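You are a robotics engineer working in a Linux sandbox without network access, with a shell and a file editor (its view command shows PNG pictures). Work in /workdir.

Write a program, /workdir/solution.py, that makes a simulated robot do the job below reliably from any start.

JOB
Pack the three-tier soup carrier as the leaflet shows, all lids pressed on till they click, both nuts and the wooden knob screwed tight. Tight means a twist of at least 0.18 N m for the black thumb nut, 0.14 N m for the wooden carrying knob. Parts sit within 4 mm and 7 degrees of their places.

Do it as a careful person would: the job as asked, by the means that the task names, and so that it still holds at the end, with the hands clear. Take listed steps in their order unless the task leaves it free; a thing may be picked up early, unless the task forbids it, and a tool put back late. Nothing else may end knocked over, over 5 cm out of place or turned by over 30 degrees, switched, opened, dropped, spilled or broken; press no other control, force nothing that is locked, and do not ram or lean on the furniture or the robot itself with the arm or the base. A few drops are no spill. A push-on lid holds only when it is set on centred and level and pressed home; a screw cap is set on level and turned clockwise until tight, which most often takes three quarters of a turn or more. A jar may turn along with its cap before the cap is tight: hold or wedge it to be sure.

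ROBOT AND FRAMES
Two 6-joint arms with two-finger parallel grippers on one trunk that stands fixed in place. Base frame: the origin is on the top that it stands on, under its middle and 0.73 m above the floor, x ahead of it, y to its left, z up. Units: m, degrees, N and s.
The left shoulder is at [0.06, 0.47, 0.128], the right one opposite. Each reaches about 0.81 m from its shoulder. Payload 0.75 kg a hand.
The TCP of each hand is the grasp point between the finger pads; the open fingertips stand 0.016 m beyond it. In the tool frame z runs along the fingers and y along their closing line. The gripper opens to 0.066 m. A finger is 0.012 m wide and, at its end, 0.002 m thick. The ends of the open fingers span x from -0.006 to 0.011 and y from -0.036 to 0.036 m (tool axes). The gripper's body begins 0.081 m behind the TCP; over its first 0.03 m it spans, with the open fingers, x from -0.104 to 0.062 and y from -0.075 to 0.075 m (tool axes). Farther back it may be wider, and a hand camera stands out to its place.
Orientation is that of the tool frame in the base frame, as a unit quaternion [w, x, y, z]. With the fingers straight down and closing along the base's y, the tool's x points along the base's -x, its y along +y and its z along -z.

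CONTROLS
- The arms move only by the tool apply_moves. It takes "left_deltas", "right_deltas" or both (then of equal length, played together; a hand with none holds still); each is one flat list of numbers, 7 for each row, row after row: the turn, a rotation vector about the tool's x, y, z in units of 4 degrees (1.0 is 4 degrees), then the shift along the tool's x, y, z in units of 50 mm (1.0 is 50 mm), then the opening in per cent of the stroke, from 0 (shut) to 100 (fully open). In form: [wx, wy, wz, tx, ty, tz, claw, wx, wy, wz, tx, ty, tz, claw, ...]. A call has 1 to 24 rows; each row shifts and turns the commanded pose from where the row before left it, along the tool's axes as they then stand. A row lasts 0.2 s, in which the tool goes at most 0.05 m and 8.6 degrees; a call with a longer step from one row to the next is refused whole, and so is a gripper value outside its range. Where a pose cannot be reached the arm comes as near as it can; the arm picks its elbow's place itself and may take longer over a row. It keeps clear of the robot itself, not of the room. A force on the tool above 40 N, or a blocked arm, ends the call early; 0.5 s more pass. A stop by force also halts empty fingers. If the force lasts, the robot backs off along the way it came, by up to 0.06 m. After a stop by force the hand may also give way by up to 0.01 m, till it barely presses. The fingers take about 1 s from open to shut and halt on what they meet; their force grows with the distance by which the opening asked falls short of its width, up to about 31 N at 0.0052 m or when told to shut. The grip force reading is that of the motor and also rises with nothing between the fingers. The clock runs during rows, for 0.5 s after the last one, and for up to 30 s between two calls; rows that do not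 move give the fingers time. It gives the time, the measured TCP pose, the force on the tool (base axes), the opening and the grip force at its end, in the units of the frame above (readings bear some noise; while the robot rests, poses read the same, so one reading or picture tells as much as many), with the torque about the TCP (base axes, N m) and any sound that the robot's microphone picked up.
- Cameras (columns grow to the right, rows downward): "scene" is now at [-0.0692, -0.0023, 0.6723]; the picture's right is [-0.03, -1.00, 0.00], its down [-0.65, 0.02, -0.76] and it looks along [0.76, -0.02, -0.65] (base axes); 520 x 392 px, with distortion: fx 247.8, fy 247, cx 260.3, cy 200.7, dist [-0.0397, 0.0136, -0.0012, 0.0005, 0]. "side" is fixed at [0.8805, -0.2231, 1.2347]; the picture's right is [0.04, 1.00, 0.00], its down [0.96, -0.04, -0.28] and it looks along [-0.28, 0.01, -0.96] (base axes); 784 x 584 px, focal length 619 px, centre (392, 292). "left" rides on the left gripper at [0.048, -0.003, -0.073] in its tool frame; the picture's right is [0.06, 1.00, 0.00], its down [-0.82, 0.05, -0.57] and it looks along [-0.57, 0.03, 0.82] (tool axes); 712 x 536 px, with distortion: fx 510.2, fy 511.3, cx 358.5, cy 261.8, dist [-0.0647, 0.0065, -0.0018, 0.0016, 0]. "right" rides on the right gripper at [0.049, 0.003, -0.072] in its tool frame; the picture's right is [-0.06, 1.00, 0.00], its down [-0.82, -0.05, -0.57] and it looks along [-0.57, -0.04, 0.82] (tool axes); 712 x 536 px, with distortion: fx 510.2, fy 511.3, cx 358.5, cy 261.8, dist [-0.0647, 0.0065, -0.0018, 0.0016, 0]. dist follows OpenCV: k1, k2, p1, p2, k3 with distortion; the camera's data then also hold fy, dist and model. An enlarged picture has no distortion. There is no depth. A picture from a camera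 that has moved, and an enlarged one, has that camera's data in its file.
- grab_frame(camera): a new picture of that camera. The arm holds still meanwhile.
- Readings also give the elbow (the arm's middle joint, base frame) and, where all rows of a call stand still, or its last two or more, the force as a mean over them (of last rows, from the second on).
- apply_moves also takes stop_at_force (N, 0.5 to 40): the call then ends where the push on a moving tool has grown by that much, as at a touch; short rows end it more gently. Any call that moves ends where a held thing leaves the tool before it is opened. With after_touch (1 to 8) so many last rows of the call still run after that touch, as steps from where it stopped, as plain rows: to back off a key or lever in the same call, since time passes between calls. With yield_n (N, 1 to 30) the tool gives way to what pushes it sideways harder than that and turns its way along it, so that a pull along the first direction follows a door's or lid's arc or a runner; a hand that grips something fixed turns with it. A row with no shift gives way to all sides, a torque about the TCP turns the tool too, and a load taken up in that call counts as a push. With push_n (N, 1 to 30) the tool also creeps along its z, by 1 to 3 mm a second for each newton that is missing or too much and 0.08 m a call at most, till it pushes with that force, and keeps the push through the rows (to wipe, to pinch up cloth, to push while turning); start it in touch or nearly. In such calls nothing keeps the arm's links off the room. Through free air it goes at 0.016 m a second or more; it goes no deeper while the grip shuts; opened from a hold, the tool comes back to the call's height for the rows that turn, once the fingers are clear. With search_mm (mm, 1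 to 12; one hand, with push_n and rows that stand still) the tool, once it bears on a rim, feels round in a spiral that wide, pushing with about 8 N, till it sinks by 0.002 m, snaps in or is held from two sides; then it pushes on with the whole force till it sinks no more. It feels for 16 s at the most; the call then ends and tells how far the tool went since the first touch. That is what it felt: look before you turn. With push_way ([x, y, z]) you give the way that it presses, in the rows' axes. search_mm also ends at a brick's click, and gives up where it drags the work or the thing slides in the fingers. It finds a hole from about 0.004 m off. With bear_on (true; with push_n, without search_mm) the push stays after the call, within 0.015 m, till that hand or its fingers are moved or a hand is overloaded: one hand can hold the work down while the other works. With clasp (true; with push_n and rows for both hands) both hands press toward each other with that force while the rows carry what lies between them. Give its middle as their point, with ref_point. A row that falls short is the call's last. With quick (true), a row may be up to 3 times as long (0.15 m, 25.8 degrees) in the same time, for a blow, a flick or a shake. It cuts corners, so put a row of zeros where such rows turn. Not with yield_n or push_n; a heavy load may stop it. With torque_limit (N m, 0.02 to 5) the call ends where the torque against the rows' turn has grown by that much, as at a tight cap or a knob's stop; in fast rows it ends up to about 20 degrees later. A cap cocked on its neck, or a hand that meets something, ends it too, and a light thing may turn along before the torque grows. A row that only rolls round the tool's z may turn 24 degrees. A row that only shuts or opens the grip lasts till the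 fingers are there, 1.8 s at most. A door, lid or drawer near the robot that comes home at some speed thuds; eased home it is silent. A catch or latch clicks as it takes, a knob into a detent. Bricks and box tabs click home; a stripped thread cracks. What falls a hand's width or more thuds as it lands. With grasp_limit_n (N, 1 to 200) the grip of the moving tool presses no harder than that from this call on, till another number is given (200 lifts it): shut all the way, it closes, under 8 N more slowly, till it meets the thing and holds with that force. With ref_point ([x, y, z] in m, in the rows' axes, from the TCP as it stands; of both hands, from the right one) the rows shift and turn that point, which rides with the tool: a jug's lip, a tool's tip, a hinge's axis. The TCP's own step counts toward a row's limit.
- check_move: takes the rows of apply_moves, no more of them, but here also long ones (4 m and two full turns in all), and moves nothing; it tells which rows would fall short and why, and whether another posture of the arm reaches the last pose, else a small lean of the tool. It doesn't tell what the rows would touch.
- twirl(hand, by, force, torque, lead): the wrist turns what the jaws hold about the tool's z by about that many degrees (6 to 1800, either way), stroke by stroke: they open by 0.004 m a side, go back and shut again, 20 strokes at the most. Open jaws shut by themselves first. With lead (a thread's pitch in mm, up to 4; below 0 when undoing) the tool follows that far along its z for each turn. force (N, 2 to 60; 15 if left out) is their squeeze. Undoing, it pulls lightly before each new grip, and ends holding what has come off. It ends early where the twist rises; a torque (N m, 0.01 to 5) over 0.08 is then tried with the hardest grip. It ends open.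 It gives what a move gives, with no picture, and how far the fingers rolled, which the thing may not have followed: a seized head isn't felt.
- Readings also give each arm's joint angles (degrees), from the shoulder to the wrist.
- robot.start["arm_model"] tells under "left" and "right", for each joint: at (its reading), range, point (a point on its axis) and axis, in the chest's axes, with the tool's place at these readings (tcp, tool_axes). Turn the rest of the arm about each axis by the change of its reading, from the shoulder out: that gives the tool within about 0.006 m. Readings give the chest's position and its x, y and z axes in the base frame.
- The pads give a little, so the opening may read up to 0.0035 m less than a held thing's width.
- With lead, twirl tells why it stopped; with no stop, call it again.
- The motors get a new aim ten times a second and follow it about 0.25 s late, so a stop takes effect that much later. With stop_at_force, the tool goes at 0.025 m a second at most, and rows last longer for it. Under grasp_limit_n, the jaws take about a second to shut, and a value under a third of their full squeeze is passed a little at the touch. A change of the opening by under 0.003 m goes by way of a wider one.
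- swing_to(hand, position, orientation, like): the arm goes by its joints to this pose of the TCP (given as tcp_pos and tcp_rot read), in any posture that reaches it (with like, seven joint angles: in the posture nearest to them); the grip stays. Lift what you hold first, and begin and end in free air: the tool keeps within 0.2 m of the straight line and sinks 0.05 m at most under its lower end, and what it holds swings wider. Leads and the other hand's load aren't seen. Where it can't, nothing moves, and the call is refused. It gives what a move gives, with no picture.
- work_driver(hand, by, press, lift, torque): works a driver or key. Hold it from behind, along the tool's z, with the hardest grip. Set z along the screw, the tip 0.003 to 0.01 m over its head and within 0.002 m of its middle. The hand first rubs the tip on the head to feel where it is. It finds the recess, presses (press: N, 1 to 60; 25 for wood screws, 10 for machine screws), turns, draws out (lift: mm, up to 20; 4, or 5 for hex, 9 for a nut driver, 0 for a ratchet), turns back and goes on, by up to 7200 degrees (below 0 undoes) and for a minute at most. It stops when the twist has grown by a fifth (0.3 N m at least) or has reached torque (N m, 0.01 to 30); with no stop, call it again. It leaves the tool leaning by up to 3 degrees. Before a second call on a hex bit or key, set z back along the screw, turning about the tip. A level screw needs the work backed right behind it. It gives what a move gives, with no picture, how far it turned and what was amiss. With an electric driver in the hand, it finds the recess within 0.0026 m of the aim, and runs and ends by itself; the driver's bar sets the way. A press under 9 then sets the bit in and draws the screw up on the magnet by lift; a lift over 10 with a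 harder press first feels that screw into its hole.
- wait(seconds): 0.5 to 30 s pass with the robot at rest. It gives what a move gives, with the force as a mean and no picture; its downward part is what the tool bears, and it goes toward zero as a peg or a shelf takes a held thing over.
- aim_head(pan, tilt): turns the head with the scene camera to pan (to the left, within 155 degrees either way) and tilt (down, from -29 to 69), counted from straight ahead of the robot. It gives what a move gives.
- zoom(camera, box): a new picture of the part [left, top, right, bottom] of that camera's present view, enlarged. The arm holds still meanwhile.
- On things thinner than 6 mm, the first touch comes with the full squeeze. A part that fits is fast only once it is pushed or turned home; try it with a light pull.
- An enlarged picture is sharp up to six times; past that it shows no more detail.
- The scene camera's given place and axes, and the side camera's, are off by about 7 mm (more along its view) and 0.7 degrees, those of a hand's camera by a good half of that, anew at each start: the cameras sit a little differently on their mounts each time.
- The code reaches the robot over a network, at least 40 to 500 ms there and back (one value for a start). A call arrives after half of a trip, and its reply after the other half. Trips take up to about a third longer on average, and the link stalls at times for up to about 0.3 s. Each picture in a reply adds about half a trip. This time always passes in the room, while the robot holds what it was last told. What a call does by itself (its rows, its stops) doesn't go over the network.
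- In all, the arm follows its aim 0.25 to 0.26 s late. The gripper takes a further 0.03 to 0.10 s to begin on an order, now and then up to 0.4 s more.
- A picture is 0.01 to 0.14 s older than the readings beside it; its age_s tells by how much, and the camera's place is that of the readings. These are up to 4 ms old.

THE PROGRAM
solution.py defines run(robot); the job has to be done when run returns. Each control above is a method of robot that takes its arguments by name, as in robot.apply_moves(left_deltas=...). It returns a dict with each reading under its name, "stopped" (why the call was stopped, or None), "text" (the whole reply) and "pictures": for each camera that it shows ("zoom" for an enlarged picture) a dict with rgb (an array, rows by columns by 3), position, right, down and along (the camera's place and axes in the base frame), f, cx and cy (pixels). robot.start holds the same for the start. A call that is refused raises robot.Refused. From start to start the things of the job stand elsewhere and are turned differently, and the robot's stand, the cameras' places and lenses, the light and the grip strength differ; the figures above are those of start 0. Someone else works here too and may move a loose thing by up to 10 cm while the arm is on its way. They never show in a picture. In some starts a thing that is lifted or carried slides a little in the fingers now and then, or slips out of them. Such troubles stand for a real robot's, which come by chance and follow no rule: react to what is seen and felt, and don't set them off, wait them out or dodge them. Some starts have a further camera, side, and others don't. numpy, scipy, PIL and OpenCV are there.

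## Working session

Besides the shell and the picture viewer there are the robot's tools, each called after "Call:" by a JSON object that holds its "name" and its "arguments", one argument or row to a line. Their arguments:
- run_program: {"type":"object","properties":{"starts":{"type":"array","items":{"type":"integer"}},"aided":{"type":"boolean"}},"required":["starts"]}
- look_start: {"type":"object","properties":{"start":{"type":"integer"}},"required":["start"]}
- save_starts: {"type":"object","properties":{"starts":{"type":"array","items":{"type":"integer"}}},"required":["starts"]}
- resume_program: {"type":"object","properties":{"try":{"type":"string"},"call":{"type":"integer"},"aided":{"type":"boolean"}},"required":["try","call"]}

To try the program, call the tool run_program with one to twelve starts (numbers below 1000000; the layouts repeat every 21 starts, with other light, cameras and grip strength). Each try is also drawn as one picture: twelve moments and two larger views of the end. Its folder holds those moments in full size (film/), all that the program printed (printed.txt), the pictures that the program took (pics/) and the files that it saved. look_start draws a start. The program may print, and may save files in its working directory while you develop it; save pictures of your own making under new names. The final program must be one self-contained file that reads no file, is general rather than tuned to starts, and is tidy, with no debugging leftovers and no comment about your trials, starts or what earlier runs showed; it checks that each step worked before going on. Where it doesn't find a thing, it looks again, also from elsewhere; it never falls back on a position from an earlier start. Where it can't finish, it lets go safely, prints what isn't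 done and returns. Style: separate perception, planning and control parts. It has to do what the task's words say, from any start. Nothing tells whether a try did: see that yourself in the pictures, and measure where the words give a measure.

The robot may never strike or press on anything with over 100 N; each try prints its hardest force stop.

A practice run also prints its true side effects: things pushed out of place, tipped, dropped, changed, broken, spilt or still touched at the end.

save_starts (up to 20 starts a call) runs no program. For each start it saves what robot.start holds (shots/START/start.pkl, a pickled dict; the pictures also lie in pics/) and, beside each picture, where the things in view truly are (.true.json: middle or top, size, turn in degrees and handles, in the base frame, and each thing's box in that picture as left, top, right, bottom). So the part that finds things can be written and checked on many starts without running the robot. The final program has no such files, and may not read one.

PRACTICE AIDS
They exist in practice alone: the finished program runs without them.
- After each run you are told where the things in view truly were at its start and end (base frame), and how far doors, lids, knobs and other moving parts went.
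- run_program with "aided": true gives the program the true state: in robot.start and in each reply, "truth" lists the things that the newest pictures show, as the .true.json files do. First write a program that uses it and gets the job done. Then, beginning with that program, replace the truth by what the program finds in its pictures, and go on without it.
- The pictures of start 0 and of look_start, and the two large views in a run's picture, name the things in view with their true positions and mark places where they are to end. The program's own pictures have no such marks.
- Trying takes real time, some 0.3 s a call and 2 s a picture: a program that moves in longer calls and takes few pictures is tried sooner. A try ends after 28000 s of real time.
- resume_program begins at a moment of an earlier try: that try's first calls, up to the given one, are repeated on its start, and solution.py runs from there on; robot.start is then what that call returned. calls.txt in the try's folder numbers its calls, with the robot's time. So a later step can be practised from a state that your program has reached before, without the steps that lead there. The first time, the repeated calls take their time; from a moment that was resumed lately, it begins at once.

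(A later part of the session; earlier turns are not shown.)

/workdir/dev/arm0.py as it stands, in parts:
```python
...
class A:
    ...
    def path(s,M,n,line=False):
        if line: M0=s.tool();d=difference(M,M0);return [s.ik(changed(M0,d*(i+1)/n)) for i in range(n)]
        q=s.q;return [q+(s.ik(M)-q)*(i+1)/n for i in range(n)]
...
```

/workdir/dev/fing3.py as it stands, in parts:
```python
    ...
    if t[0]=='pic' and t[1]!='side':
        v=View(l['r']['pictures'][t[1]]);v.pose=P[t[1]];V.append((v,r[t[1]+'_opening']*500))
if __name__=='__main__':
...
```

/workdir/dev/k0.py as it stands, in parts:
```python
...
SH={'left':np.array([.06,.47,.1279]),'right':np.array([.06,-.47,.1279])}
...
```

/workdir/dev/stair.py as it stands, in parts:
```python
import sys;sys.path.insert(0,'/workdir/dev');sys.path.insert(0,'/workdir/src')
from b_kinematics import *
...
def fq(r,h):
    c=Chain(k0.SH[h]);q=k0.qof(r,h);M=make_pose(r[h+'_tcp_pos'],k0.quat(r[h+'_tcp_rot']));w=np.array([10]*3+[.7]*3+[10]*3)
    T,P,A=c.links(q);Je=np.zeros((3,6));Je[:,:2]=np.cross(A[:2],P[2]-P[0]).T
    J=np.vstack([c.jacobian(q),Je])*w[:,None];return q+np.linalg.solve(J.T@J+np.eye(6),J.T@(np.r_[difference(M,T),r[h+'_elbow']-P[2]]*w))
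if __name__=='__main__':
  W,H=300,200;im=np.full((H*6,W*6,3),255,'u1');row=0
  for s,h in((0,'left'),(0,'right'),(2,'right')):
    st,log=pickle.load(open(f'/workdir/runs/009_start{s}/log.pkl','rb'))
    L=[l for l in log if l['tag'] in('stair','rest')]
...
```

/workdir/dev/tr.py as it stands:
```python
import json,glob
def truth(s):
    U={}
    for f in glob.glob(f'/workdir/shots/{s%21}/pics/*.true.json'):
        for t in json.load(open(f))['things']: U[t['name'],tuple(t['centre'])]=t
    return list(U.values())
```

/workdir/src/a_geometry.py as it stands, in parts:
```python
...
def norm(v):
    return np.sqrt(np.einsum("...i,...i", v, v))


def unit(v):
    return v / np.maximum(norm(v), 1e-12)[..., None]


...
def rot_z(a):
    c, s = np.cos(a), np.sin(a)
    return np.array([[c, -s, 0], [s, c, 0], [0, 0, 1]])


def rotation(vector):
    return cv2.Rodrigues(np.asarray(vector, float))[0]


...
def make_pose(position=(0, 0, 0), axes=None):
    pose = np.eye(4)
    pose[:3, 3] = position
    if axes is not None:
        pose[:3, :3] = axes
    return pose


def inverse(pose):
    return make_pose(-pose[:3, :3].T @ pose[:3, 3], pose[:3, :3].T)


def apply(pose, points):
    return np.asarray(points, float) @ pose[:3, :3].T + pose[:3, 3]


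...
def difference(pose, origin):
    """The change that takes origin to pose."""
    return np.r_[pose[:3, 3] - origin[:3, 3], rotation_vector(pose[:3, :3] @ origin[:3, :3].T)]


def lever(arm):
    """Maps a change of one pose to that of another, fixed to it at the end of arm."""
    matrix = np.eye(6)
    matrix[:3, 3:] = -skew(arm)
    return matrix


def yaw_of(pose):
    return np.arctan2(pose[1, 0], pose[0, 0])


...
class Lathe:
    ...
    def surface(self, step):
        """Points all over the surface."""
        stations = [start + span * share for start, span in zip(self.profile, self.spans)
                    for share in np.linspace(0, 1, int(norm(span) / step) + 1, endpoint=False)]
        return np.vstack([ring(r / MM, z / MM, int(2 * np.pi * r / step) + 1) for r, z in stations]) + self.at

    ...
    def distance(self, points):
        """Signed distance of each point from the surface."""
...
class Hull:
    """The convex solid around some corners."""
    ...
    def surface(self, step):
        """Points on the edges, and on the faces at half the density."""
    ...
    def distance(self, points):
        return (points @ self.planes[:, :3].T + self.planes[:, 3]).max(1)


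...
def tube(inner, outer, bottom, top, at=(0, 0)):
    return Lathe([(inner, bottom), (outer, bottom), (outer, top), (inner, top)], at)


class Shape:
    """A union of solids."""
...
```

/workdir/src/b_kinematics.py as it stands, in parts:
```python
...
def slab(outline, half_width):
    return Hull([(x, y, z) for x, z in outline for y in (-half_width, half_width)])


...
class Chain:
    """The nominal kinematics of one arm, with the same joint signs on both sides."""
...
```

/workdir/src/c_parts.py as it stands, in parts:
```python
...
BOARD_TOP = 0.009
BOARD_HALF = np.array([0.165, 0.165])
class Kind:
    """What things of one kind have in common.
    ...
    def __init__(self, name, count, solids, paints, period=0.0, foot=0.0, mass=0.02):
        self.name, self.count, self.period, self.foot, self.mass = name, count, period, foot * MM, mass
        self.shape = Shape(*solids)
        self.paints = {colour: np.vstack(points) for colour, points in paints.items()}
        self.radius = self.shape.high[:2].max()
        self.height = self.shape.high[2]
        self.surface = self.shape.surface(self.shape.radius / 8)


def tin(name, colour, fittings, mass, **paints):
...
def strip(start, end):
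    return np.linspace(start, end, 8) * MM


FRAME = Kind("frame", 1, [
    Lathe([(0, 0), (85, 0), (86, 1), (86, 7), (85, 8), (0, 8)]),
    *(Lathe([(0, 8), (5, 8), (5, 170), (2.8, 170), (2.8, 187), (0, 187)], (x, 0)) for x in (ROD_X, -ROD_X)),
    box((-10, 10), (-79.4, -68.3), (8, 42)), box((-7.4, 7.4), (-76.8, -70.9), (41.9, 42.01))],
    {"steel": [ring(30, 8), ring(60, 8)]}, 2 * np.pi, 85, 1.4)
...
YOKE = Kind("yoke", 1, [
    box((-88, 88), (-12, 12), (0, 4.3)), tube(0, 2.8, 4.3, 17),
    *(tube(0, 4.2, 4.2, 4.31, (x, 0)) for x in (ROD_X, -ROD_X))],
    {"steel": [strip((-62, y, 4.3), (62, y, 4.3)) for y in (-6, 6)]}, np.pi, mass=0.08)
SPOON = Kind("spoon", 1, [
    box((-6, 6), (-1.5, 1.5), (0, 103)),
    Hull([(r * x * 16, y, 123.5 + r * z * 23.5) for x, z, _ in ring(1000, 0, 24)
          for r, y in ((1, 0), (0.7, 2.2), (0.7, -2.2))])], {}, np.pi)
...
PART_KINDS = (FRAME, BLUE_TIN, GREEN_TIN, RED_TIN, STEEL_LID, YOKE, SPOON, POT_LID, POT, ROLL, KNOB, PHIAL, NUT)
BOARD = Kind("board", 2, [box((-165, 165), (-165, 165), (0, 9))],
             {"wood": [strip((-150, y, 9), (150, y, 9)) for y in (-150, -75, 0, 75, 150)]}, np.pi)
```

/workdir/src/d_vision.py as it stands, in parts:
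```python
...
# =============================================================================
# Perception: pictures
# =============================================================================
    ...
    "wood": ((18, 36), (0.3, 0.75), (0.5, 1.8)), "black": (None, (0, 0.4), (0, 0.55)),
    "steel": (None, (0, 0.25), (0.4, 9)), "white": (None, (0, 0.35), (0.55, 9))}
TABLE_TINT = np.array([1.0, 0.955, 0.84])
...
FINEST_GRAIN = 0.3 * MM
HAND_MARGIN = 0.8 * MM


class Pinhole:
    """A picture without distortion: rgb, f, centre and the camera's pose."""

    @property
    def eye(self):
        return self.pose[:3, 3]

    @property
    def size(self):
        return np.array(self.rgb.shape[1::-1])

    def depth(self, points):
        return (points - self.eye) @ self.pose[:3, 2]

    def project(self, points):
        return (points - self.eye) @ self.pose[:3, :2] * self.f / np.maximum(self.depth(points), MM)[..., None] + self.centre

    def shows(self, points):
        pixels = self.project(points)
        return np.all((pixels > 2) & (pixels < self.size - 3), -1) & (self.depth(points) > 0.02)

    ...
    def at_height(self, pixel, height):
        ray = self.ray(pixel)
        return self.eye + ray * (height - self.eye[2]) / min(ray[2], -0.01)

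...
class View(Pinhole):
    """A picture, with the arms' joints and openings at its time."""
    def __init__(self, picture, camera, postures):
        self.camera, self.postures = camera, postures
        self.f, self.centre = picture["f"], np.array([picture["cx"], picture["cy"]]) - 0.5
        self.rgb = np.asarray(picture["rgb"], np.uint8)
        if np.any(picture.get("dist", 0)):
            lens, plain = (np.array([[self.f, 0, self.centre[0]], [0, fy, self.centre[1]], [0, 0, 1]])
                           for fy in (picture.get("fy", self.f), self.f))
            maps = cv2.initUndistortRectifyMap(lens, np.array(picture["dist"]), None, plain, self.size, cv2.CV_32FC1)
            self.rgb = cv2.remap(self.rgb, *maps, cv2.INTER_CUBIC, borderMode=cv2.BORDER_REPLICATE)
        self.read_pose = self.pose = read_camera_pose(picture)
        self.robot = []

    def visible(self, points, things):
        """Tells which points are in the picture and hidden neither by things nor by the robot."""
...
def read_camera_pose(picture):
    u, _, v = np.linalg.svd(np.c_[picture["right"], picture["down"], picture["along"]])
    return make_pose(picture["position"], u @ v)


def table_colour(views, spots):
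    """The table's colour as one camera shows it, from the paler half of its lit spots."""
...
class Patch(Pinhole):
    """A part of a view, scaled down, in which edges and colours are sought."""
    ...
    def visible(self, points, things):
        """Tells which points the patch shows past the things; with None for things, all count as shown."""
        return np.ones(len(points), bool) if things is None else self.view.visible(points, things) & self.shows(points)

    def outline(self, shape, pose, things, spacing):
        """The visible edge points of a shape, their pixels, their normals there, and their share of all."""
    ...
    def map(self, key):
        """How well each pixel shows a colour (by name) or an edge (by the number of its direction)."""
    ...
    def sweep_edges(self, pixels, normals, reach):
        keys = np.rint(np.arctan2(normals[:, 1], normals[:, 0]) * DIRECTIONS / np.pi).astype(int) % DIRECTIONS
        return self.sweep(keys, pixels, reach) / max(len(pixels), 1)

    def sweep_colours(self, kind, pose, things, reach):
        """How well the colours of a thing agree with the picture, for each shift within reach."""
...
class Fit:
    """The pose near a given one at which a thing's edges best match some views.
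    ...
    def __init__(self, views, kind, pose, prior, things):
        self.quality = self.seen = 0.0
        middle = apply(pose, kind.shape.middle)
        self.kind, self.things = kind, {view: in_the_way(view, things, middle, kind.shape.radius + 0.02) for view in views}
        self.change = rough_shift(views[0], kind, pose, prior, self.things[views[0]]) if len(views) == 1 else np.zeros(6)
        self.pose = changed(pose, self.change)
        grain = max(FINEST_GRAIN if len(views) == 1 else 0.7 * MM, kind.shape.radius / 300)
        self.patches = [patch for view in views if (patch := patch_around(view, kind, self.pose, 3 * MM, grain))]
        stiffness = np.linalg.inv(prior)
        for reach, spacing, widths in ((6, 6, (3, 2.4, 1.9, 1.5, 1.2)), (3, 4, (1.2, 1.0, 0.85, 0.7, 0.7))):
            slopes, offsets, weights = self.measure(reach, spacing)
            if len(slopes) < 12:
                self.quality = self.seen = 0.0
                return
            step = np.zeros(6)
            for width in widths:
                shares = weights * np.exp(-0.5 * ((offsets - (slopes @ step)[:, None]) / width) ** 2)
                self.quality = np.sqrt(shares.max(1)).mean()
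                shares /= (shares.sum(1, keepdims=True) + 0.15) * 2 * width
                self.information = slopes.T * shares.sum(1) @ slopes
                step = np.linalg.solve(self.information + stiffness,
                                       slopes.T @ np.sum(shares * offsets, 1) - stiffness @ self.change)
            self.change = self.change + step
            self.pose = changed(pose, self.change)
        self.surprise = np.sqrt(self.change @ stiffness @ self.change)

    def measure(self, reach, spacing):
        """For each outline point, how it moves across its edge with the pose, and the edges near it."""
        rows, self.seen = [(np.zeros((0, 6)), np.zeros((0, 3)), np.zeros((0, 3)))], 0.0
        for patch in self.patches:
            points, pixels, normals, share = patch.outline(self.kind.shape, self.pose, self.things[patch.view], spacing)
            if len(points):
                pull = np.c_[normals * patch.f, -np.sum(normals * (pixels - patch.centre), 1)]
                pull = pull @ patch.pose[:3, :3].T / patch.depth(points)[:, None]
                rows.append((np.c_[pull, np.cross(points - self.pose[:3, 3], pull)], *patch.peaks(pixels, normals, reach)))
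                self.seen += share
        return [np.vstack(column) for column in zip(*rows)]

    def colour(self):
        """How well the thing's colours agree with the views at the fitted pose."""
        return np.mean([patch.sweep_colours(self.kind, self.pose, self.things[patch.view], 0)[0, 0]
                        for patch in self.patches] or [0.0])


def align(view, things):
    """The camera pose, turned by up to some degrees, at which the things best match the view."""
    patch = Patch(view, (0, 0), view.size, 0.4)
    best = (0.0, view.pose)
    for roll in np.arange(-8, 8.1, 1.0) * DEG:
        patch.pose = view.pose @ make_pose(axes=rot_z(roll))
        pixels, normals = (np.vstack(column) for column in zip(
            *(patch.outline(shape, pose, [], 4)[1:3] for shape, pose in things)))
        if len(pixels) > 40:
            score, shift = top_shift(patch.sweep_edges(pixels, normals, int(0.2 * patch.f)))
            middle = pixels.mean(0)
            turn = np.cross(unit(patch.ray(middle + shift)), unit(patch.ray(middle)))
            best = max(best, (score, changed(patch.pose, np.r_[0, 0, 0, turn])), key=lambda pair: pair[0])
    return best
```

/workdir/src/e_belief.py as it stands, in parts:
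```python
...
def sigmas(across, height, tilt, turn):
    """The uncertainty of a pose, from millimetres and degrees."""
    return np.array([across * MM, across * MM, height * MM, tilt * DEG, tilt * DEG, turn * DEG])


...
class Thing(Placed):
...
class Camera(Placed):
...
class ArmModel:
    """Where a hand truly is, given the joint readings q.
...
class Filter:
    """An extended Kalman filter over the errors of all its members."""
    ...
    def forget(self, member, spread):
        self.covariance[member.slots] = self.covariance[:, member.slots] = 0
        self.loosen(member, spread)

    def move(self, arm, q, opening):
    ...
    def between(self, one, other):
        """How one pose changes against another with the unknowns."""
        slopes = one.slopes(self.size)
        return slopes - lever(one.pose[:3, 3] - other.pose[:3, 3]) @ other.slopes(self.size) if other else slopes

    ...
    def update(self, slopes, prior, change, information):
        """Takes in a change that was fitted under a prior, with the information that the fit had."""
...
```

View /workdir/v/a.png

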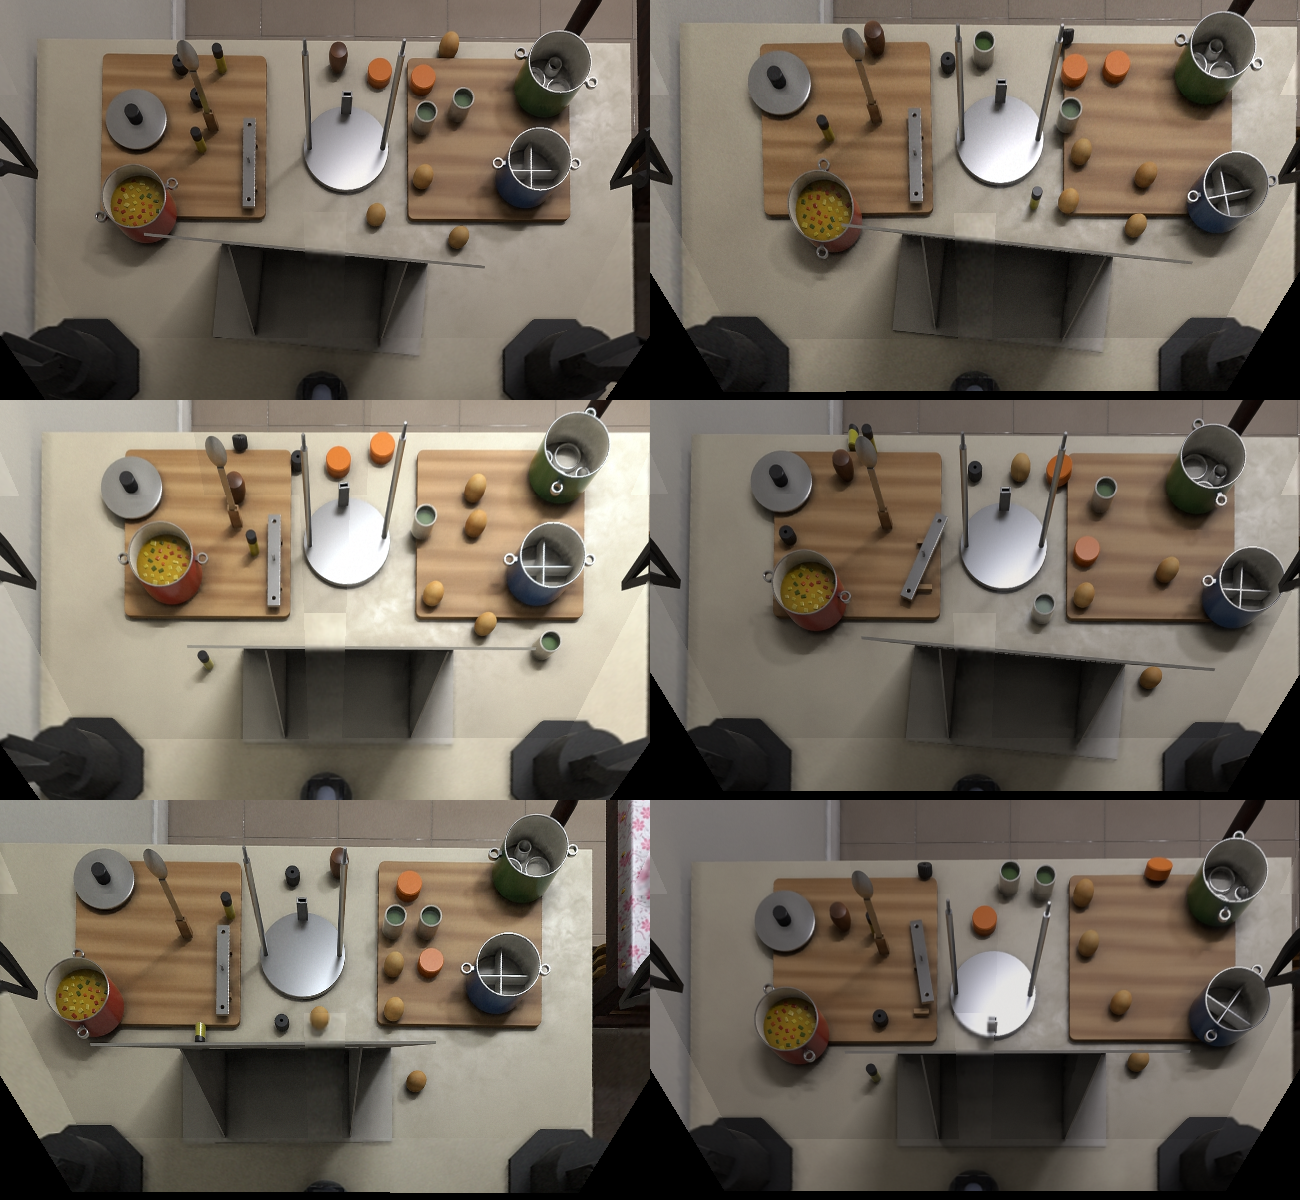

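```bash
cd /workdir && cat >> src/c_parts.py <<'EOF'
LEAFLET = Kind("leaflet", 1, [
    slab([(0, 3), (-3.5, 1), (-147, 262), (-150.5, 260)], 210), box((-190, 0), (-210, 210), (0, 3)),
    *(Hull([(x, y + side, z) for x, z in ((-5, 3), (-180, 3), (-127, 220)) for side in (-1.5, 1.5)])
      for y in (-125, 125))],
    {"grey": [strip((x, -200, 3), (x, 200, 3)) for x in (-30, -90)]}, 2 * np.pi)
EOF
sed -i 's/"steel": (None, (0, 0.25), (0.4, 9)),/"grey": (None, (0, 0.3), (0, 0.8)), "steel": (None, (0, 0.25), (0.4, 9)),/' src/d_vision.py
cat > src/f_world.py <<'EOF'
from e_belief import *

# =============================================================================
# Perception: finding and following the things
# =============================================================================

TABLE_LOW, TABLE_HIGH = np.array([0.12, -0.6]), np.array([0.78, 0.6])
SEARCH_CELL = 0.11
GOOD_FIT = 0.55


def grid(low, high, step):
    """The middles of the cells that cover a rectangle."""
    return np.array(list(itertools.product(*(np.arange(a + step / 2, b, step) for a, b in zip(low, high)))))


def fit_noise(view, thing):
    """The covariance of the errors that every fit has, however many edges it uses."""
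    way = thing.middle - view.eye
    blur = 0.12 * MM + 0.2 * norm(way) / view.f
    lean = blur / thing.kind.shape.radius
    noise = np.diag(np.repeat([blur, lean], 3) ** 2)
    noise[:3, :3] += np.outer(way, way) * lean ** 2
    to_origin = lever(thing.pose[:3, 3] - thing.middle)
    return to_origin @ noise @ to_origin.T


class World:
    """All things, arms and cameras, with one filter over their errors."""

    def __init__(self, arms, cameras):
        self.arms, self.cameras = arms, cameras
        self.things = [Thing(kind) for kind in (BOARD, LEAFLET, *PART_KINDS) for _ in range(kind.count)]
        self.filter = Filter([*arms.values(), *cameras.values(), *self.things])

    def of(self, *kinds):
        return [thing for thing in self.things if thing.kind in kinds]

    def known(self):
        return [thing for thing in self.things if thing.found]

    def solids(self, but=None):
        return [(thing.kind.shape, thing.pose) for thing in self.known() if thing is not but and thing.kind is not BOARD]

    def off_board(self, spot):
        """How far a spot lies outside the nearer board (below 0: inside), and the way out."""
        gaps = [(1.0, UP)]
        for board in (board for board in self.of(BOARD) if board.found):
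            local = apply(inverse(board.pose), [*spot[:2], 0])[:2]
            over = np.abs(local) - BOARD_HALF
            way = unit(np.maximum(over, 0)) if over.max() > 0 else np.eye(2)[over.argmax()]
            gaps.append((over @ way, board.pose[:3, :2] @ (way * np.sign(local))))
        return min(gaps, key=lambda gap: gap[0])

    def rest(self, kind, spot, axes):
        """The pose in which a thing comes to rest over a spot, and how sure its height and tilt are."""
        if kind in (BOARD, LEAFLET):
            return make_pose([*spot[:2], 0], axes), sigmas(60, 0.2, 0.05, 5)
        gap, out = self.off_board(spot)
        foot = max(kind.foot, 0.012)
        height = BOARD_TOP * (gap < 0) - (kind.surface @ axes[2]).min()
        if 0 < gap < foot and kind is not FRAME:
            lean = np.arcsin(min(BOARD_TOP / (foot + gap), 0.55))
            height += foot * np.sin(lean)
            axes = rotation(np.cross(UP, out) * lean) @ axes
        if kind is YOKE:
            return make_pose([*spot[:2], height + 0.007], axes), sigmas(60, 5, 4, 10)
        if kind is SPOON:
            return make_pose([*spot[:2], height], axes), sigmas(60, 1, 3, 20)
        if -0.005 < gap < foot + 0.004:
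            return make_pose([*spot[:2], height], axes), sigmas(60, 3, 0.25 / foot, 10)
        return make_pose([*spot[:2], height], axes), sigmas(60, 0.2, 0.15, 10)

    def place(self, thing, spot, axes):
        """Starts afresh with a thing at rest over a spot."""
        thing.relative, spread = self.rest(thing.kind, spot, axes)
        thing.parent = None
        self.filter.forget(thing, spread)

    def enter(self, view):
        """Takes over the postures of a view, and gives it the camera's pose and the robot's shapes."""
        for side, (q, opening) in view.postures.items():
            self.filter.move(self.arms[side], q, opening)
        view.pose = view.camera.pose
        view.robot = [solid for arm in self.arms.values() for solid in arm.solids()]

    def observe(self, view, things):
        """Learns from how the things look in a view; returns the fit of each."""
        fits = {}
        for thing in things:
            self.enter(view)
            slopes = self.filter.between(thing, view.camera)
            prior = slopes @ self.filter.covariance @ slopes.T + fit_noise(view, thing)
            fits[thing] = fit = Fit([view], thing.kind, thing.pose, prior, self.solids(but=thing))
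            if fit.good:
                self.filter.update(slopes, prior, fit.change, fit.information)
        self.enter(view)
        return fits

    def find_bearings(self, view):
        """Learns roughly where a hand's camera points."""
        self.enter(view)
        _, pose = align(view, [(thing.kind.shape, thing.pose) for thing in self.known()])
        board = self.of(BOARD)[0]
        spot = view.at_height(view.centre, 0)
        moved = difference(view.pose @ inverse(pose) @ make_pose(spot), make_pose(spot))
        seen = np.kron(np.eye(2), view.pose[:3, :3].T)[[0, 1, 5]]
        slopes = seen @ lever(spot - board.pose[:3, 3]) @ self.filter.between(board, view.camera)
        self.filter.measure(slopes, seen @ moved, np.array([5 * MM, 5 * MM, 1.2 * DEG]))

    def glimpses(self, view, kind, spots, stances):
        """Yields a score, a spot and axes wherever the view hints at a thing near one of the spots."""
        for spot, axes in itertools.product(spots, stances):
            pose = make_pose([*spot, BOARD_TOP / 2 - (kind.surface @ axes[2]).min()], axes)
            middle = apply(pose, kind.shape.middle)
            if view.shows(middle):
                patch = view.whole(view.depth(middle) / view.f / max(kind.shape.radius / 30, 1.2 * MM))
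                reach = int(0.6 * SEARCH_CELL * patch.f / patch.depth(middle))
                scores = patch.sweep_colours(kind, pose, None, reach)
                if scores.max() > 0.4:
                    scores = scores * patch.sweep_edges(*patch.outline(kind.shape, pose, None, 4)[1:3], reach)
                    tops = (scores == cv2.dilate(scores, np.ones((15, 15)))) & (scores > max(0.6 * scores.max(), 0.05))
                    for row, column in np.argwhere(tops)[:6]:
                        there = patch.at_height(patch.project(middle) + [column - reach, row - reach], middle[2])
                        yield scores[row, column], (pose[:3, 3] + there - middle)[:2], axes

    def examine(self, view, kind, spot, axes):
        """Fits a thing near a spot; returns how well it matches, from 0 to 1, and its pose."""
        things = self.solids()
        if kind.foot and kind.period:
            axes = best_turn(view, kind, self.rest(kind, spot, axes)[0], things)
        for _ in range(2):
            pose, spread = self.rest(kind, spot, axes)
            spread = np.r_[3 * MM, 3 * MM, spread[2] + 3 * MM, spread[3:] + 0.7 * DEG]
            fit = Fit([view], kind, pose, np.diag(spread ** 2), things)
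            if fit.seen < 0.3:
                return 0.0, pose
            spot = view.at_height(view.project(fit.pose[:3, 3]), pose[2, 3])
            axes = rot_z(fit.change[5]) @ axes
        return fit.quality * np.sqrt(fit.colour()) * fit.seen ** 0.25, make_pose(spot, axes)

    def has_room(self, kind, pose):
        points = apply(pose, np.vstack([kind.shape.middle, (kind.surface + kind.shape.middle) / 2]))
        return all(thing.kind.bulk.distance(thing.pose, points, 0.01) > 0 for thing in self.known()
                   if thing.kind is not BOARD or kind is BOARD)

    def search(self, kind, views, spots, stances, least):
        """Seeks the missing things of a kind near the spots; returns those that it found."""
        missing = [thing for thing in self.of(kind) if not thing.found]
        hints = sorted(((*hint, view) for view in views for hint in self.glimpses(view, kind, spots, stances)),
                       key=lambda hint: -hint[0])
        tried, matches, found = [], [], []
        for _, spot, axes, view in hints:
            fresh = all(seen_in is not view or norm(spot - other) > 0.015 for seen_in, other in tried)
            if len(tried) < 4 + 3 * len(missing) and fresh and self.has_room(kind, self.rest(kind, spot, axes)[0]):
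                tried.append((view, spot))
                matches.append((*self.examine(view, kind, spot, axes), view))
        self.matches = matches = sorted(matches, key=lambda match: -match[0])
        for score, pose, view in matches:
            if score > least and len(found) < len(missing) and self.has_room(kind, pose):
                found.append(missing[len(found)])
                found[-1].score = score
                self.place(found[-1], pose[:3, 3], pose[:3, :3])
        return found
EOF
python - <<'EOF'
s=open('/workdir/src/d_vision.py').read()
s=s.replace('''        self.robot = []

''','''        self.robot, self.scaled = [], {}

    def whole(self, scale):
        """The whole picture as a patch of about that scale."""
        steps = min(round(2 * np.log2(scale)), 0)
        if steps not in self.scaled:
            self.scaled[steps] = Patch(self, np.zeros(2, int), self.size, 2 ** (steps / 2))
        self.scaled[steps].pose = self.pose
        return self.scaled[steps]

''')
s=s.replace("patch = Patch(view, (0, 0), view.size, 0.4)","patch = view.whole(0.35)")
s=s.replace('''        self.quality = self.seen = 0.0
        middle =''','''        self.quality = self.seen = self.surprise = 0.0
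        middle =''')
s=s.replace('''    def measure(self, reach, spacing):''','''    @property
    def good(self):
        return self.quality > GOOD_FIT and self.seen > 0.15 and self.surprise < 5

    def measure(self, reach, spacing):''')
s=s.replace("HAND_MARGIN = 0.8 * MM\n","HAND_MARGIN = 0.8 * MM\nGOOD_FIT = 0.55\n")
s+='''

def best_turn(view, kind, pose, things):
    """The upright axes with which a thing that has a round body best matches the view."""
    patch = view.whole(view.depth(pose[:3, 3]) / view.f / (1.5 * MM))
    lean = pose[:3, :3] @ rot_z(-yaw_of(pose))

    def score(axes):
        _, pixels, normals, _ = patch.outline(kind.shape, make_pose(pose[:3, 3], lean @ axes), None, 4)
        return patch.sweep_edges(pixels, normals, 8).max()

    return max((rot_z(turn) for turn in np.arange(0, kind.period, 4 * DEG)), key=score)
'''
open('/workdir/src/d_vision.py','w').write(s)
s=open('/workdir/src/c_parts.py').read()
s=s.replace('''self.shape.radius / 8)
''','''self.shape.radius / 8)
        self.bulk = Shape(tube(0, foot + 3, -5, self.height / MM)) if foot else self.shape
''')
open('/workdir/src/c_parts.py','w').write(s)
s=open('/workdir/src/f_world.py').read().replace("GOOD_FIT = 0.55\n","")
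open('/workdir/src/f_world.py','w').write(s)
EOF
cat > dev/off.py <<'EOF'
import os;os.environ['OMP_NUM_THREADS']=os.environ['OPENBLAS_NUM_THREADS']='1'
import sys,time;sys.path.insert(0,'/workdir/dev');sys.path.insert(0,'/workdir/src')
from f_world import *
import k0,pickle
from stair import fq
from tr import truth
cv2.setNumThreads(1)
def load(s):
    st,log=pickle.load(open(f'/workdir/runs/009_start{s}/log.pkl','rb'))
    arms={h:ArmModel(Chain(k0.SH[h]),fq(st,h)) for h in SIDES}
    cams={h:Camera(h,inverse(arms[h].pose)@read_camera_pose(st['pictures'][h]),arms[h]) for h in SIDES}
    cams['scene']=Camera('scene',read_camera_pose(log[3]['r']['pictures']['scene']))
    V=[]
    for l in log:
        r=l['r']
        if 'clock' in r: po={h:(fq(r,h),r[h+'_opening']) for h in SIDES}
        if l['tag'][:3] in('pic','zoo'): V.append(View(list(r['pictures'].values())[0],cams[l['tag'].split()[1]],po))
    W=World(arms,cams);g=grid([.3,-.5],[.7,.5],.01);g=np.c_[g,0*g[:,0]]
    for c in cams.values(): c.table_colour=table_colour([v for v in V if v.camera is c],g)
    return W,V[1:6],V[6:]
def draw(W,v,fits=None,sc=1):
    im=cv2.resize(v.rgb[...,::-1],None,fx=sc,fy=sc,interpolation=cv2.INTER_CUBIC);p=v.whole(1)
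    for t in W.known():
        if not v.shows(apply(t.pose,t.kind.surface)).any(): continue
        _,px,_,_=p.outline(t.kind.shape,t.pose,W.solids(t),4/sc);f=fits and fits.get(t)
        c=(0,255,0) if not f or f.good else (0,0,255)
        for x,y in np.rint((px+.5)*sc-.5).astype(int): im[y,x]=c
        if len(px) and f: cv2.putText(im,f'{f.quality:.2f}/{f.surprise:.0f}',(px.mean(0)*sc).astype(int),0,.4,(255,0,0))
    v.scaled={}
    return im
def sheet(ims,cols,name='a'):
    h=max(i.shape[0] for i in ims);w=max(i.shape[1] for i in ims);M=np.zeros(((len(ims)+cols-1)//cols*h,cols*w,3),'u1')
    for k,i in enumerate(ims): M[k//cols*h:,k%cols*w:][:i.shape[0],:i.shape[1]]=i
    cv2.imwrite(f'/workdir/v/{name}.png',M)
def detect(W,H,verbose=False):
    for v in H: W.enter(v)
    spots=grid(TABLE_LOW,TABLE_HIGH,SEARCH_CELL)
    for k in (BOARD,LEAFLET,*PART_KINDS):
        t=time.time();yaws={YOKE:range(0,180,6),SPOON:(30,90,150),LEAFLET:range(-12,13,3)}.get(k,[0])
        f=W.search(k,H,spots,[rot_z(a*DEG) for a in yaws],.35)
        rest=[m[0] for m in W.matches if W.has_room(k,m[1])]
        if verbose: print(k.name,' '.join(f'{x.score:.2f}' for x in f),'MISSING'*(len(f)<k.count),f'({max(rest+[0]):.2f})',end='; ')
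if __name__=='__main__':
    for s in map(int,sys.argv[1:]):
        t=time.time();W,H,V=load(s);print('\n',s,end=' ');detect(W,H,True);print(round(time.time()-t))
        sheet([draw(W,v) for v in H],3,f'det{s}')
EOF
python dev/off.py 7
```

```text
 7 board 0.57 0.54  (0.00); leaflet  MISSING (0.17); frame 0.71  (0.19); blue tin 0.58  (0.00); green tin 0.57  (0.07); red tin 0.61  (0.00); steel lid 0.76  (0.19); yoke 0.81  (0.43); spoon 0.60  (0.59); pot lid 0.77 0.73  (0.17); pot 0.71 0.57  (0.10); roll 0.80 0.79 0.77 0.74  (0.31); knob 0.70  (0.23); phial 0.60 0.51  (0.15); nut 0.61 0.46  (0.24); 16
```

View /workdir/v/det7.png

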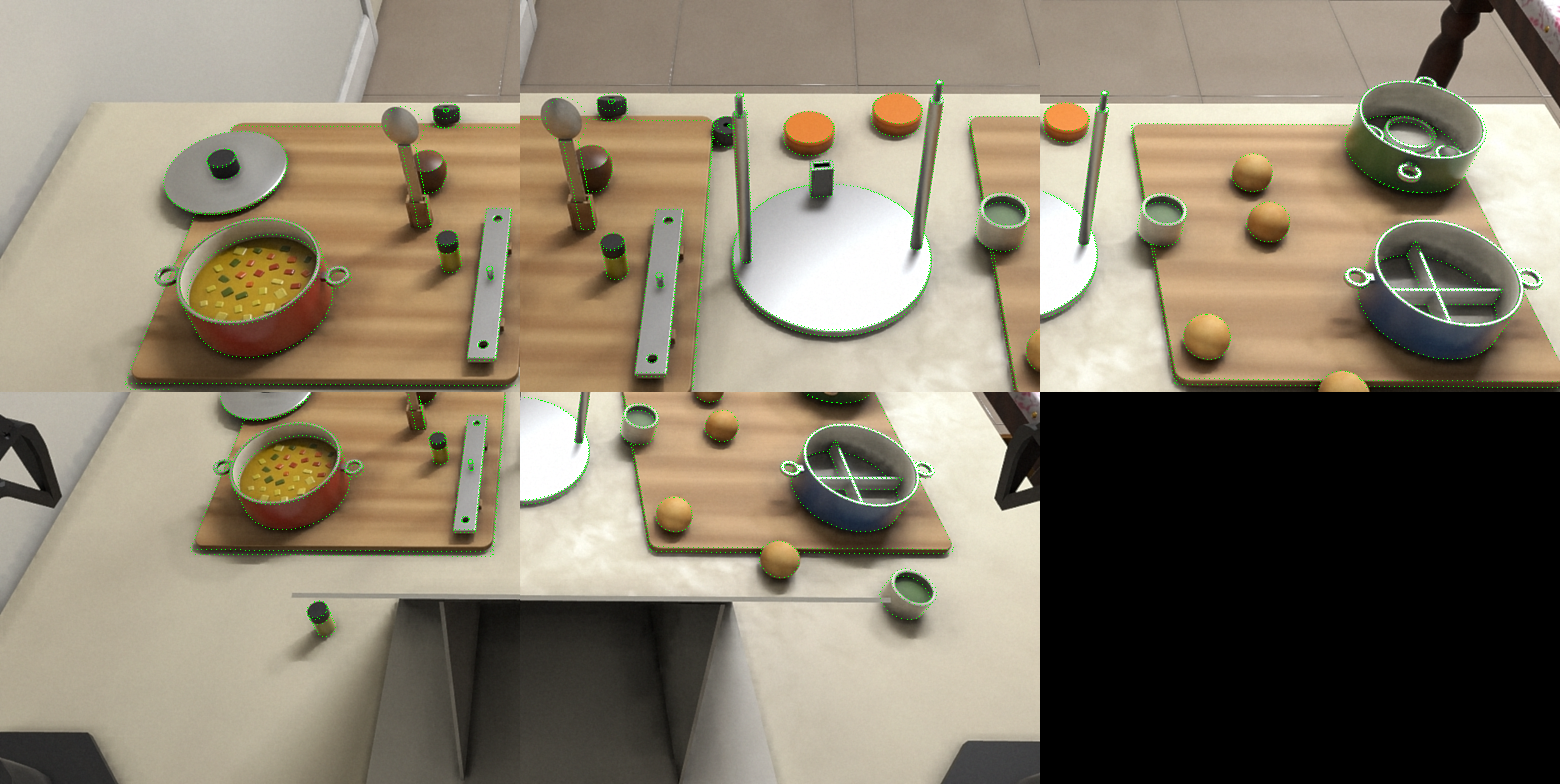

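```bash
cd /workdir && sed -i 's/return W,V\[1:6\],V\[6:\]/return W,V[:6],V[6:]/; s/f=W.search(k,H,spots/f=W.search(k,H[:1] if k is LEAFLET else H[1:],spots/' dev/off.py && (python dev/off.py 0 1 2 3 7 > /tmp/o1 & python dev/off.py 8 9 10 11 13 > /tmp/o2; wait); cat /tmp/o1 /tmp/o2
```

```text
 0 board 0.59 0.48  (0.00); leaflet 0.53  (0.53); frame 0.58  (0.18); blue tin 0.58  (0.00); green tin 0.56  (0.07); red tin 0.57  (0.00); steel lid 0.76  (0.17); yoke 0.77  (0.38); spoon 0.52  (0.49); pot lid 0.72 0.72  (0.27); pot 0.65 0.62  (0.16); roll 0.76 0.70 0.70 0.64  (0.32); knob 0.57  (0.27); phial 0.58 0.53  (0.00); nut 0.55 MISSING (0.26); 17

 1 board 0.51 0.47  (0.00); leaflet 0.41  (0.41); frame 0.73  (0.14); blue tin 0.60  (0.00); green tin 0.58  (0.00); red tin 0.58  (0.00); steel lid 0.73  (0.21); yoke 0.81  (0.26); spoon 0.57  (0.39); pot lid 0.75 0.72  (0.23); pot 0.58 0.38  (0.21); roll 0.76 0.76 0.75 0.69  (0.27); knob 0.66  (0.26); phial 0.56 0.52  (0.08); nut 0.78 0.70  (0.26); 15

 2 board 0.57 0.46  (0.00); leaflet 0.50  (0.50); frame 0.72  (0.20); blue tin 0.62  (0.00); green tin 0.59  (0.11); red tin 0.61  (0.00); steel lid 0.72  (0.23); yoke 0.79  (0.55); spoon 0.62  (0.32); pot lid 0.75 0.74  (0.20); pot 0.75 0.60  (0.18); roll 0.80 0.77 0.76 0.68  (0.32); knob 0.72  (0.28); phial 0.63 0.58  (0.16); nut 0.83 0.44  (0.00); 16

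 3 board 0.46 0.37  (0.00); leaflet 0.51  (0.51); frame 0.73  (0.13); blue tin 0.59  (0.00); green tin 0.62  (0.08); red tin 0.55  (0.00); steel lid 0.73  (0.21); yoke 0.81  (0.47); spoon 0.58  (0.38); pot lid 0.76 0.74  (0.20); pot 0.71 0.55  (0.20); roll 0.75 0.73 0.71 0.68  (0.33); knob 0.73  (0.26); phial 0.62 0.52  (0.22); nut 0.82 MISSING (0.33); 17

 7 board 0.57 0.54  (0.00); leaflet 0.51  (0.51); frame 0.71  (0.19); blue tin 0.58  (0.00); green tin 0.57  (0.07); red tin 0.61  (0.00); steel lid 0.76  (0.19); yoke 0.81  (0.43); spoon 0.60  (0.59); pot lid 0.77 0.73  (0.17); pot 0.71 0.58  (0.10); roll 0.80 0.79 0.77 0.74  (0.31); knob 0.70  (0.23); phial 0.60 0.51  (0.15); nut 0.61 0.46  (0.23); 16

 8 board 0.56 0.42  (0.00); leaflet 0.56  (0.56); frame 0.71  (0.22); blue tin 0.55  (0.07); green tin 0.63  (0.08); red tin 0.61  (0.00); steel lid 0.74  (0.24); yoke 0.75  (0.41); spoon 0.54  (0.38); pot lid 0.75 0.61  (0.24); pot 0.63 0.62  (0.11); roll 0.75 0.73 0.72 0.71  (0.33); knob 0.72  (0.20); phial 0.57 MISSING (0.04); nut 0.80 0.70  (0.15); 16

 9 board 0.49 0.39  (0.00); leaflet 0.55  (0.55); frame 0.59  (0.17); blue tin 0.62  (0.00); green tin 0.58  (0.00); red tin 0.59  (0.00); steel lid 0.70  (0.19); yoke 0.75  (0.29); spoon 0.52  (0.44); pot lid 0.74 0.63  (0.18); pot 0.67 0.54  (0.11); roll 0.75 0.72 0.70 0.61  (0.34); knob 0.67  (0.27); phial 0.55 0.52  (0.10); nut 0.73 0.70  (0.27); 14

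 10 board 0.46 MISSING (0.28); leaflet 0.53  (0.53); frame 0.61  (0.24); blue tin 0.58  (0.00); green tin 0.58  (0.07); red tin 0.63  (0.00); steel lid 0.78  (0.23); yoke 0.79  (0.34); spoon 0.57  (0.56); pot lid 0.73 0.65  (0.24); pot 0.61 0.59  (0.14); roll 0.77 0.71 0.71 0.70  (0.30); knob 0.62  (0.27); phial 0.60 0.57  (0.00); nut 0.71 MISSING (0.34); 16

 11 board 0.53 0.49  (0.00); leaflet 0.54  (0.54); frame 0.72  (0.17); blue tin 0.59  (0.00); green tin 0.65  (0.13); red tin 0.62  (0.00); steel lid 0.73  (0.28); yoke 0.71  (0.41); spoon 0.60  (0.29); pot lid 0.77 0.75  (0.24); pot 0.69 0.69  (0.12); roll 0.81 0.78 0.75 0.37  (0.27); knob 0.54  (0.31); phial 0.58 MISSING (0.19); nut 0.82 0.80  (0.21); 17

 13 board 0.48 0.41  (0.00); leaflet 0.54  (0.54); frame 0.71  (0.14); blue tin 0.57  (0.00); green tin 0.54  (0.07); red tin 0.56  (0.00); steel lid 0.74  (0.18); yoke 0.65  (0.46); spoon 0.61  (0.55); pot lid 0.68 0.64  (0.24); pot 0.46 0.45  (0.10); roll 0.73 0.73 0.44 0.37  (0.35); knob 0.65  (0.21); phial 0.46 MISSING (0.00); nut 0.67 0.40  (0.15); 15
```

```bash
cd /workdir && python - <<'EOF'
s=open('/workdir/src/d_vision.py').read()
s=s.replace('''    def shows(self, points):
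        pixels = self.project(points)
        return np.all((pixels > 2) & (pixels < self.size - 3), -1) & (self.depth(points) > 0.02)''','''    def shows(self, points, border=2):
        pixels = self.project(points)
        return np.all((pixels > border) & (pixels < self.size - 1 - border), -1) & (self.depth(points) > 0.02)''')
open('/workdir/src/d_vision.py','w').write(s)
s=open('/workdir/src/f_world.py').read()
s=s.replace("if view.shows(middle):","if view.shows(middle, -SEARCH_CELL / 2 * view.f / norm(middle - view.eye)):")
open('/workdir/src/f_world.py','w').write(s)
EOF
sed -i 's/f=W.search(k,H\[:1\] if k is LEAFLET else H\[1:\],spots,\[rot_z(a\*DEG) for a in yaws\],.35)/f=W.search(k,H[:1] if k in(BOARD,LEAFLET) else H[1:],spots,[rot_z(a*DEG) for a in yaws],.25 if k in(BOARD,LEAFLET) else .42)/' dev/off.py
cat > dev/off2.py <<'EOF'
from off import *
np.set_printoptions(precision=1,suppress=True,linewidth=220)
def cached(s):
    f=f'/tmp/det{s}.pkl';W,H,V=load(s)
    if not os.path.exists(f):
        detect(W,H);pickle.dump([t.relative for t in W.things],open(f,'wb'))
    for t,p in zip(W.things,pickle.load(open(f,'rb'))):
        if p is not None: W.place(t,p[:3,3],rot_z(yaw_of(p)))
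    return W,H,V
def order(W,v):
    W.enter(v)
    return sorted(W.known(),key=lambda t:-v.visible(apply(t.pose,t.kind.surface[::5]),[]).mean()*min(t.kind.shape.radius,.1)*(.3 if t.kind in(LEAFLET,SPOON) else 1))
if __name__=='__main__':
  for s in map(int,sys.argv[1:]):
    W,H,V=cached(s);t0=time.time();F={}
    for v in H[1:]: W.observe(v,W.known())
    V=V[8:]+V[:8]
    for i,v in enumerate(V):
        if i<2: W.find_bearings(v)
        F[v]=W.observe(v,order(W,v))
    print(s,round(time.time()-t0),'missing',[t.name for t in W.things if not t.found])
    for h in SIDES: e=W.arms[h].errors;print(e[:6]/DEG,e[12:15]/MM,e[15:18]/DEG,difference(W.cameras[h].relative,W.cameras[h].read_mount)/[MM,MM,MM,DEG,DEG,DEG],np.sqrt(np.diag(W.filter.covariance)[W.cameras[h].slots][:3])/MM)
    print(' '.join(f"{t.name}:{sum(F[v][t].good for v in V)}/{sum(F[v][t].seen>.15 for v in V)}" for t in W.known()))
    sheet([draw(W,v,F[v]) for v in V[:4]],2,f'cal{s}')
EOF
python dev/off2.py 0 7
```

```text
0 3 missing ['nut']
[ 0. -0. -0.  0. -0. -0.] [ 0. -0.  0.] [-0. -0.  0.] [-0.  0.  0.  0.  0.  0.] [4.9 4.9 5. ]
[ 0.  0.  0.  0.  0. -0.] [-0. -0. -0.] [-0.  0.  0.] [0. 0. 0. 0. 0. 0.] [4.9 4.9 5. ]
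board:0/0 board:0/0 leaflet:0/0 frame:0/0 blue tin:0/0 green tin:0/0 red tin:0/0 steel lid:0/0 yoke:0/0 spoon:0/0 pot lid:0/0 pot lid:0/0 pot:0/0 pot:0/0 roll:0/0 roll:0/0 roll:0/0 roll:0/0 knob:0/0 phial:0/0 phial:0/0 nut:0/0
7 3 missing []
[-0. -0. -0. -0. -0.  0.] [-0. -0.  0.] [-0. -0. -0.] [ 0. -0.  0.  0.  0.  0.] [4.9 4.9 5. ]
[ 0. -0. -0.  0. -0. -0.] [0. 0. 0.] [ 0. -0.  0.] [-0.  0.  0.  0.  0.  0.] [4.9 4.9 5. ]
board:0/0 board:0/0 leaflet:0/0 frame:0/0 blue tin:0/0 green tin:0/0 red tin:0/0 steel lid:0/0 yoke:0/0 spoon:0/0 pot lid:0/0 pot lid:0/0 pot:0/0 pot:0/0 roll:0/0 roll:0/0 roll:0/0 roll:0/0 knob:0/0 phial:0/0 phial:0/0 nut:0/0 nut:0/0
```

View /workdir/v/cal7.png

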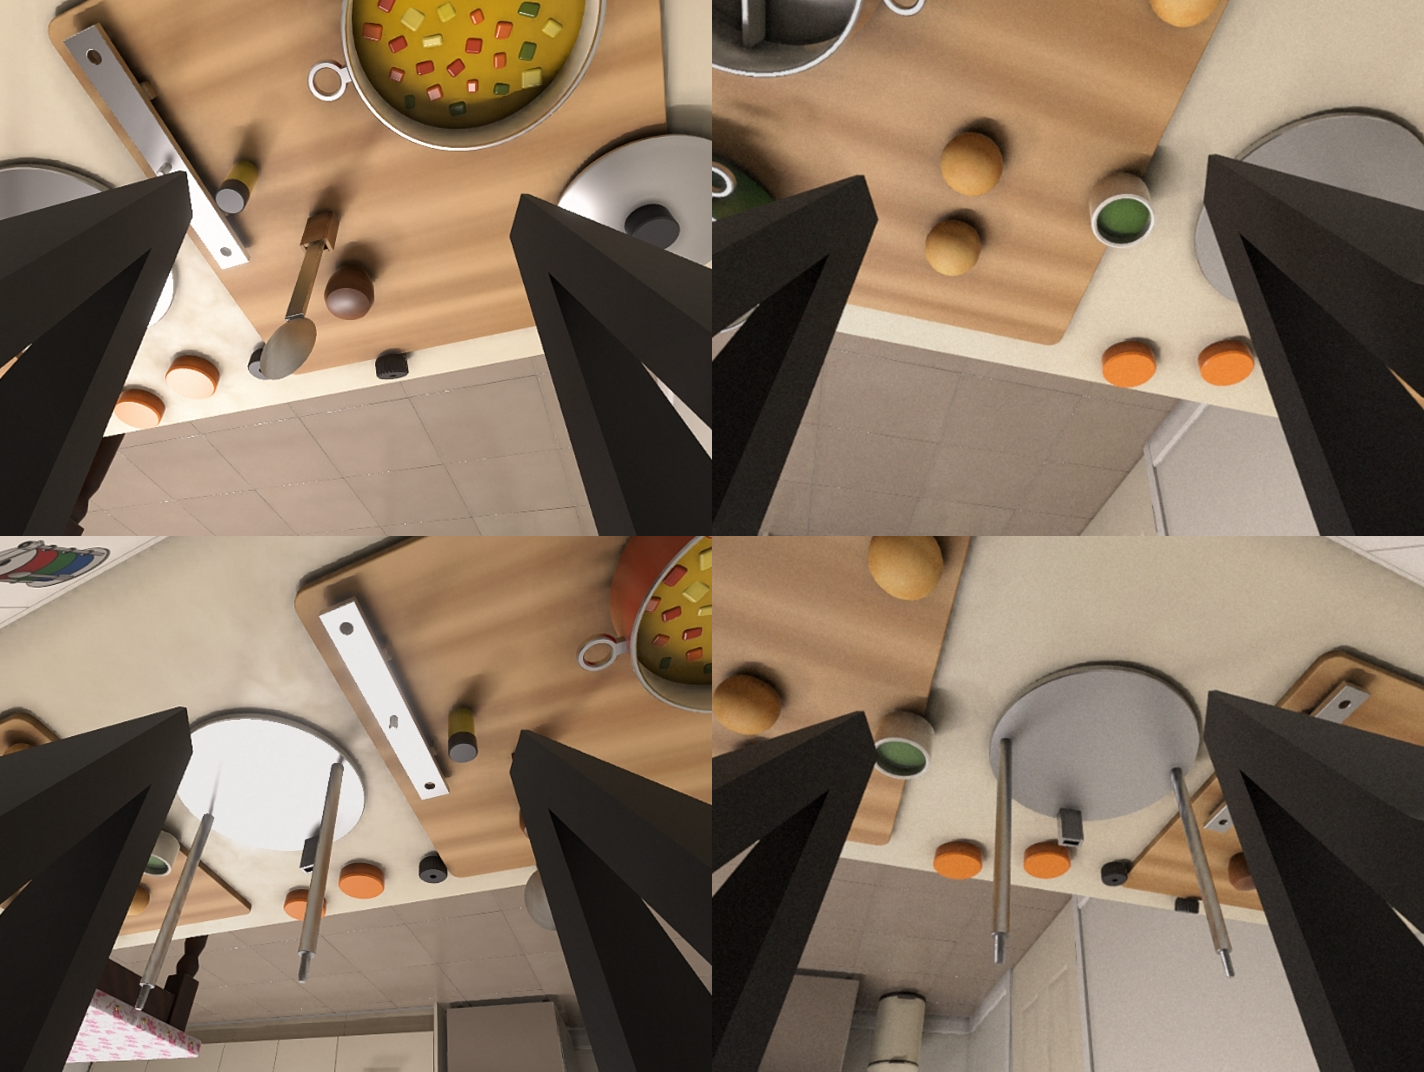

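```bash
cd /workdir && python - <<'EOF'
s=open('/workdir/src/f_world.py').read()
s=s.replace("view.robot = [solid for arm in self.arms.values() for solid in arm.solids()]","""view.robot = [(shape, pose) for arm in self.arms.values() for shape, pose in arm.solids()
                      if arm is not view.camera.parent or shape in FINGERS.values()]""")
open('/workdir/src/f_world.py','w').write(s)
EOF
python dev/off2.py 0 7
```

```text
0 4 missing ['nut']
[ 0.3 -0.1 -0.5 -2.2 -2.6  3.7] [-0.4  3.2 -1.5] [ 0.2 -0.4  0. ] [ 1.5  2.5 10.3  0.1  0.  -0. ] [0.6 0.6 1.8]
[ 0.6 -0.1 -0.  -2.   0.7  3.8] [ 3.2 -7.5 -0.6] [ 0.2 -0.7  0. ] [-0.6  7.6 -6.  -0.1 -0.3  0. ] [1.4 1.6 2.7]
board:8/11 board:4/9 leaflet:1/4 frame:4/8 blue tin:0/7 green tin:0/4 red tin:0/5 steel lid:3/6 yoke:2/7 spoon:0/5 pot lid:1/4 pot lid:2/5 pot:0/5 pot:0/8 roll:0/7 roll:1/7 roll:2/5 roll:0/3 knob:0/6 phial:0/7 phial:0/3 nut:1/5
7 4 missing []
[ 2.  -0.4 -0.6 -4.4  1.9 -1.6] [-5.1  1.9  3.4] [-0.3 -0.2  0. ] [-11.9   2.6   3.6   0.3   0.3  -0.1] [1.6 1.9 2.8]
[-0.5  0.1 -0.1  2.4 -0.5  4. ] [ 3.6 -0.7 -1.6] [ 0.4 -0.2 -0. ] [-1.6  9.9 -1.2  0.5  0.5  0. ] [0.8 0.7 2. ]
board:4/11 board:7/11 leaflet:1/6 frame:2/7 blue tin:0/6 green tin:0/4 red tin:2/9 steel lid:3/5 yoke:2/8 spoon:0/4 pot lid:3/5 pot lid:3/5 pot:0/8 pot:0/5 roll:0/7 roll:0/5 roll:0/7 roll:0/3 knob:2/6 phial:0/5 phial:2/3 nut:0/6 nut:2/5
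```

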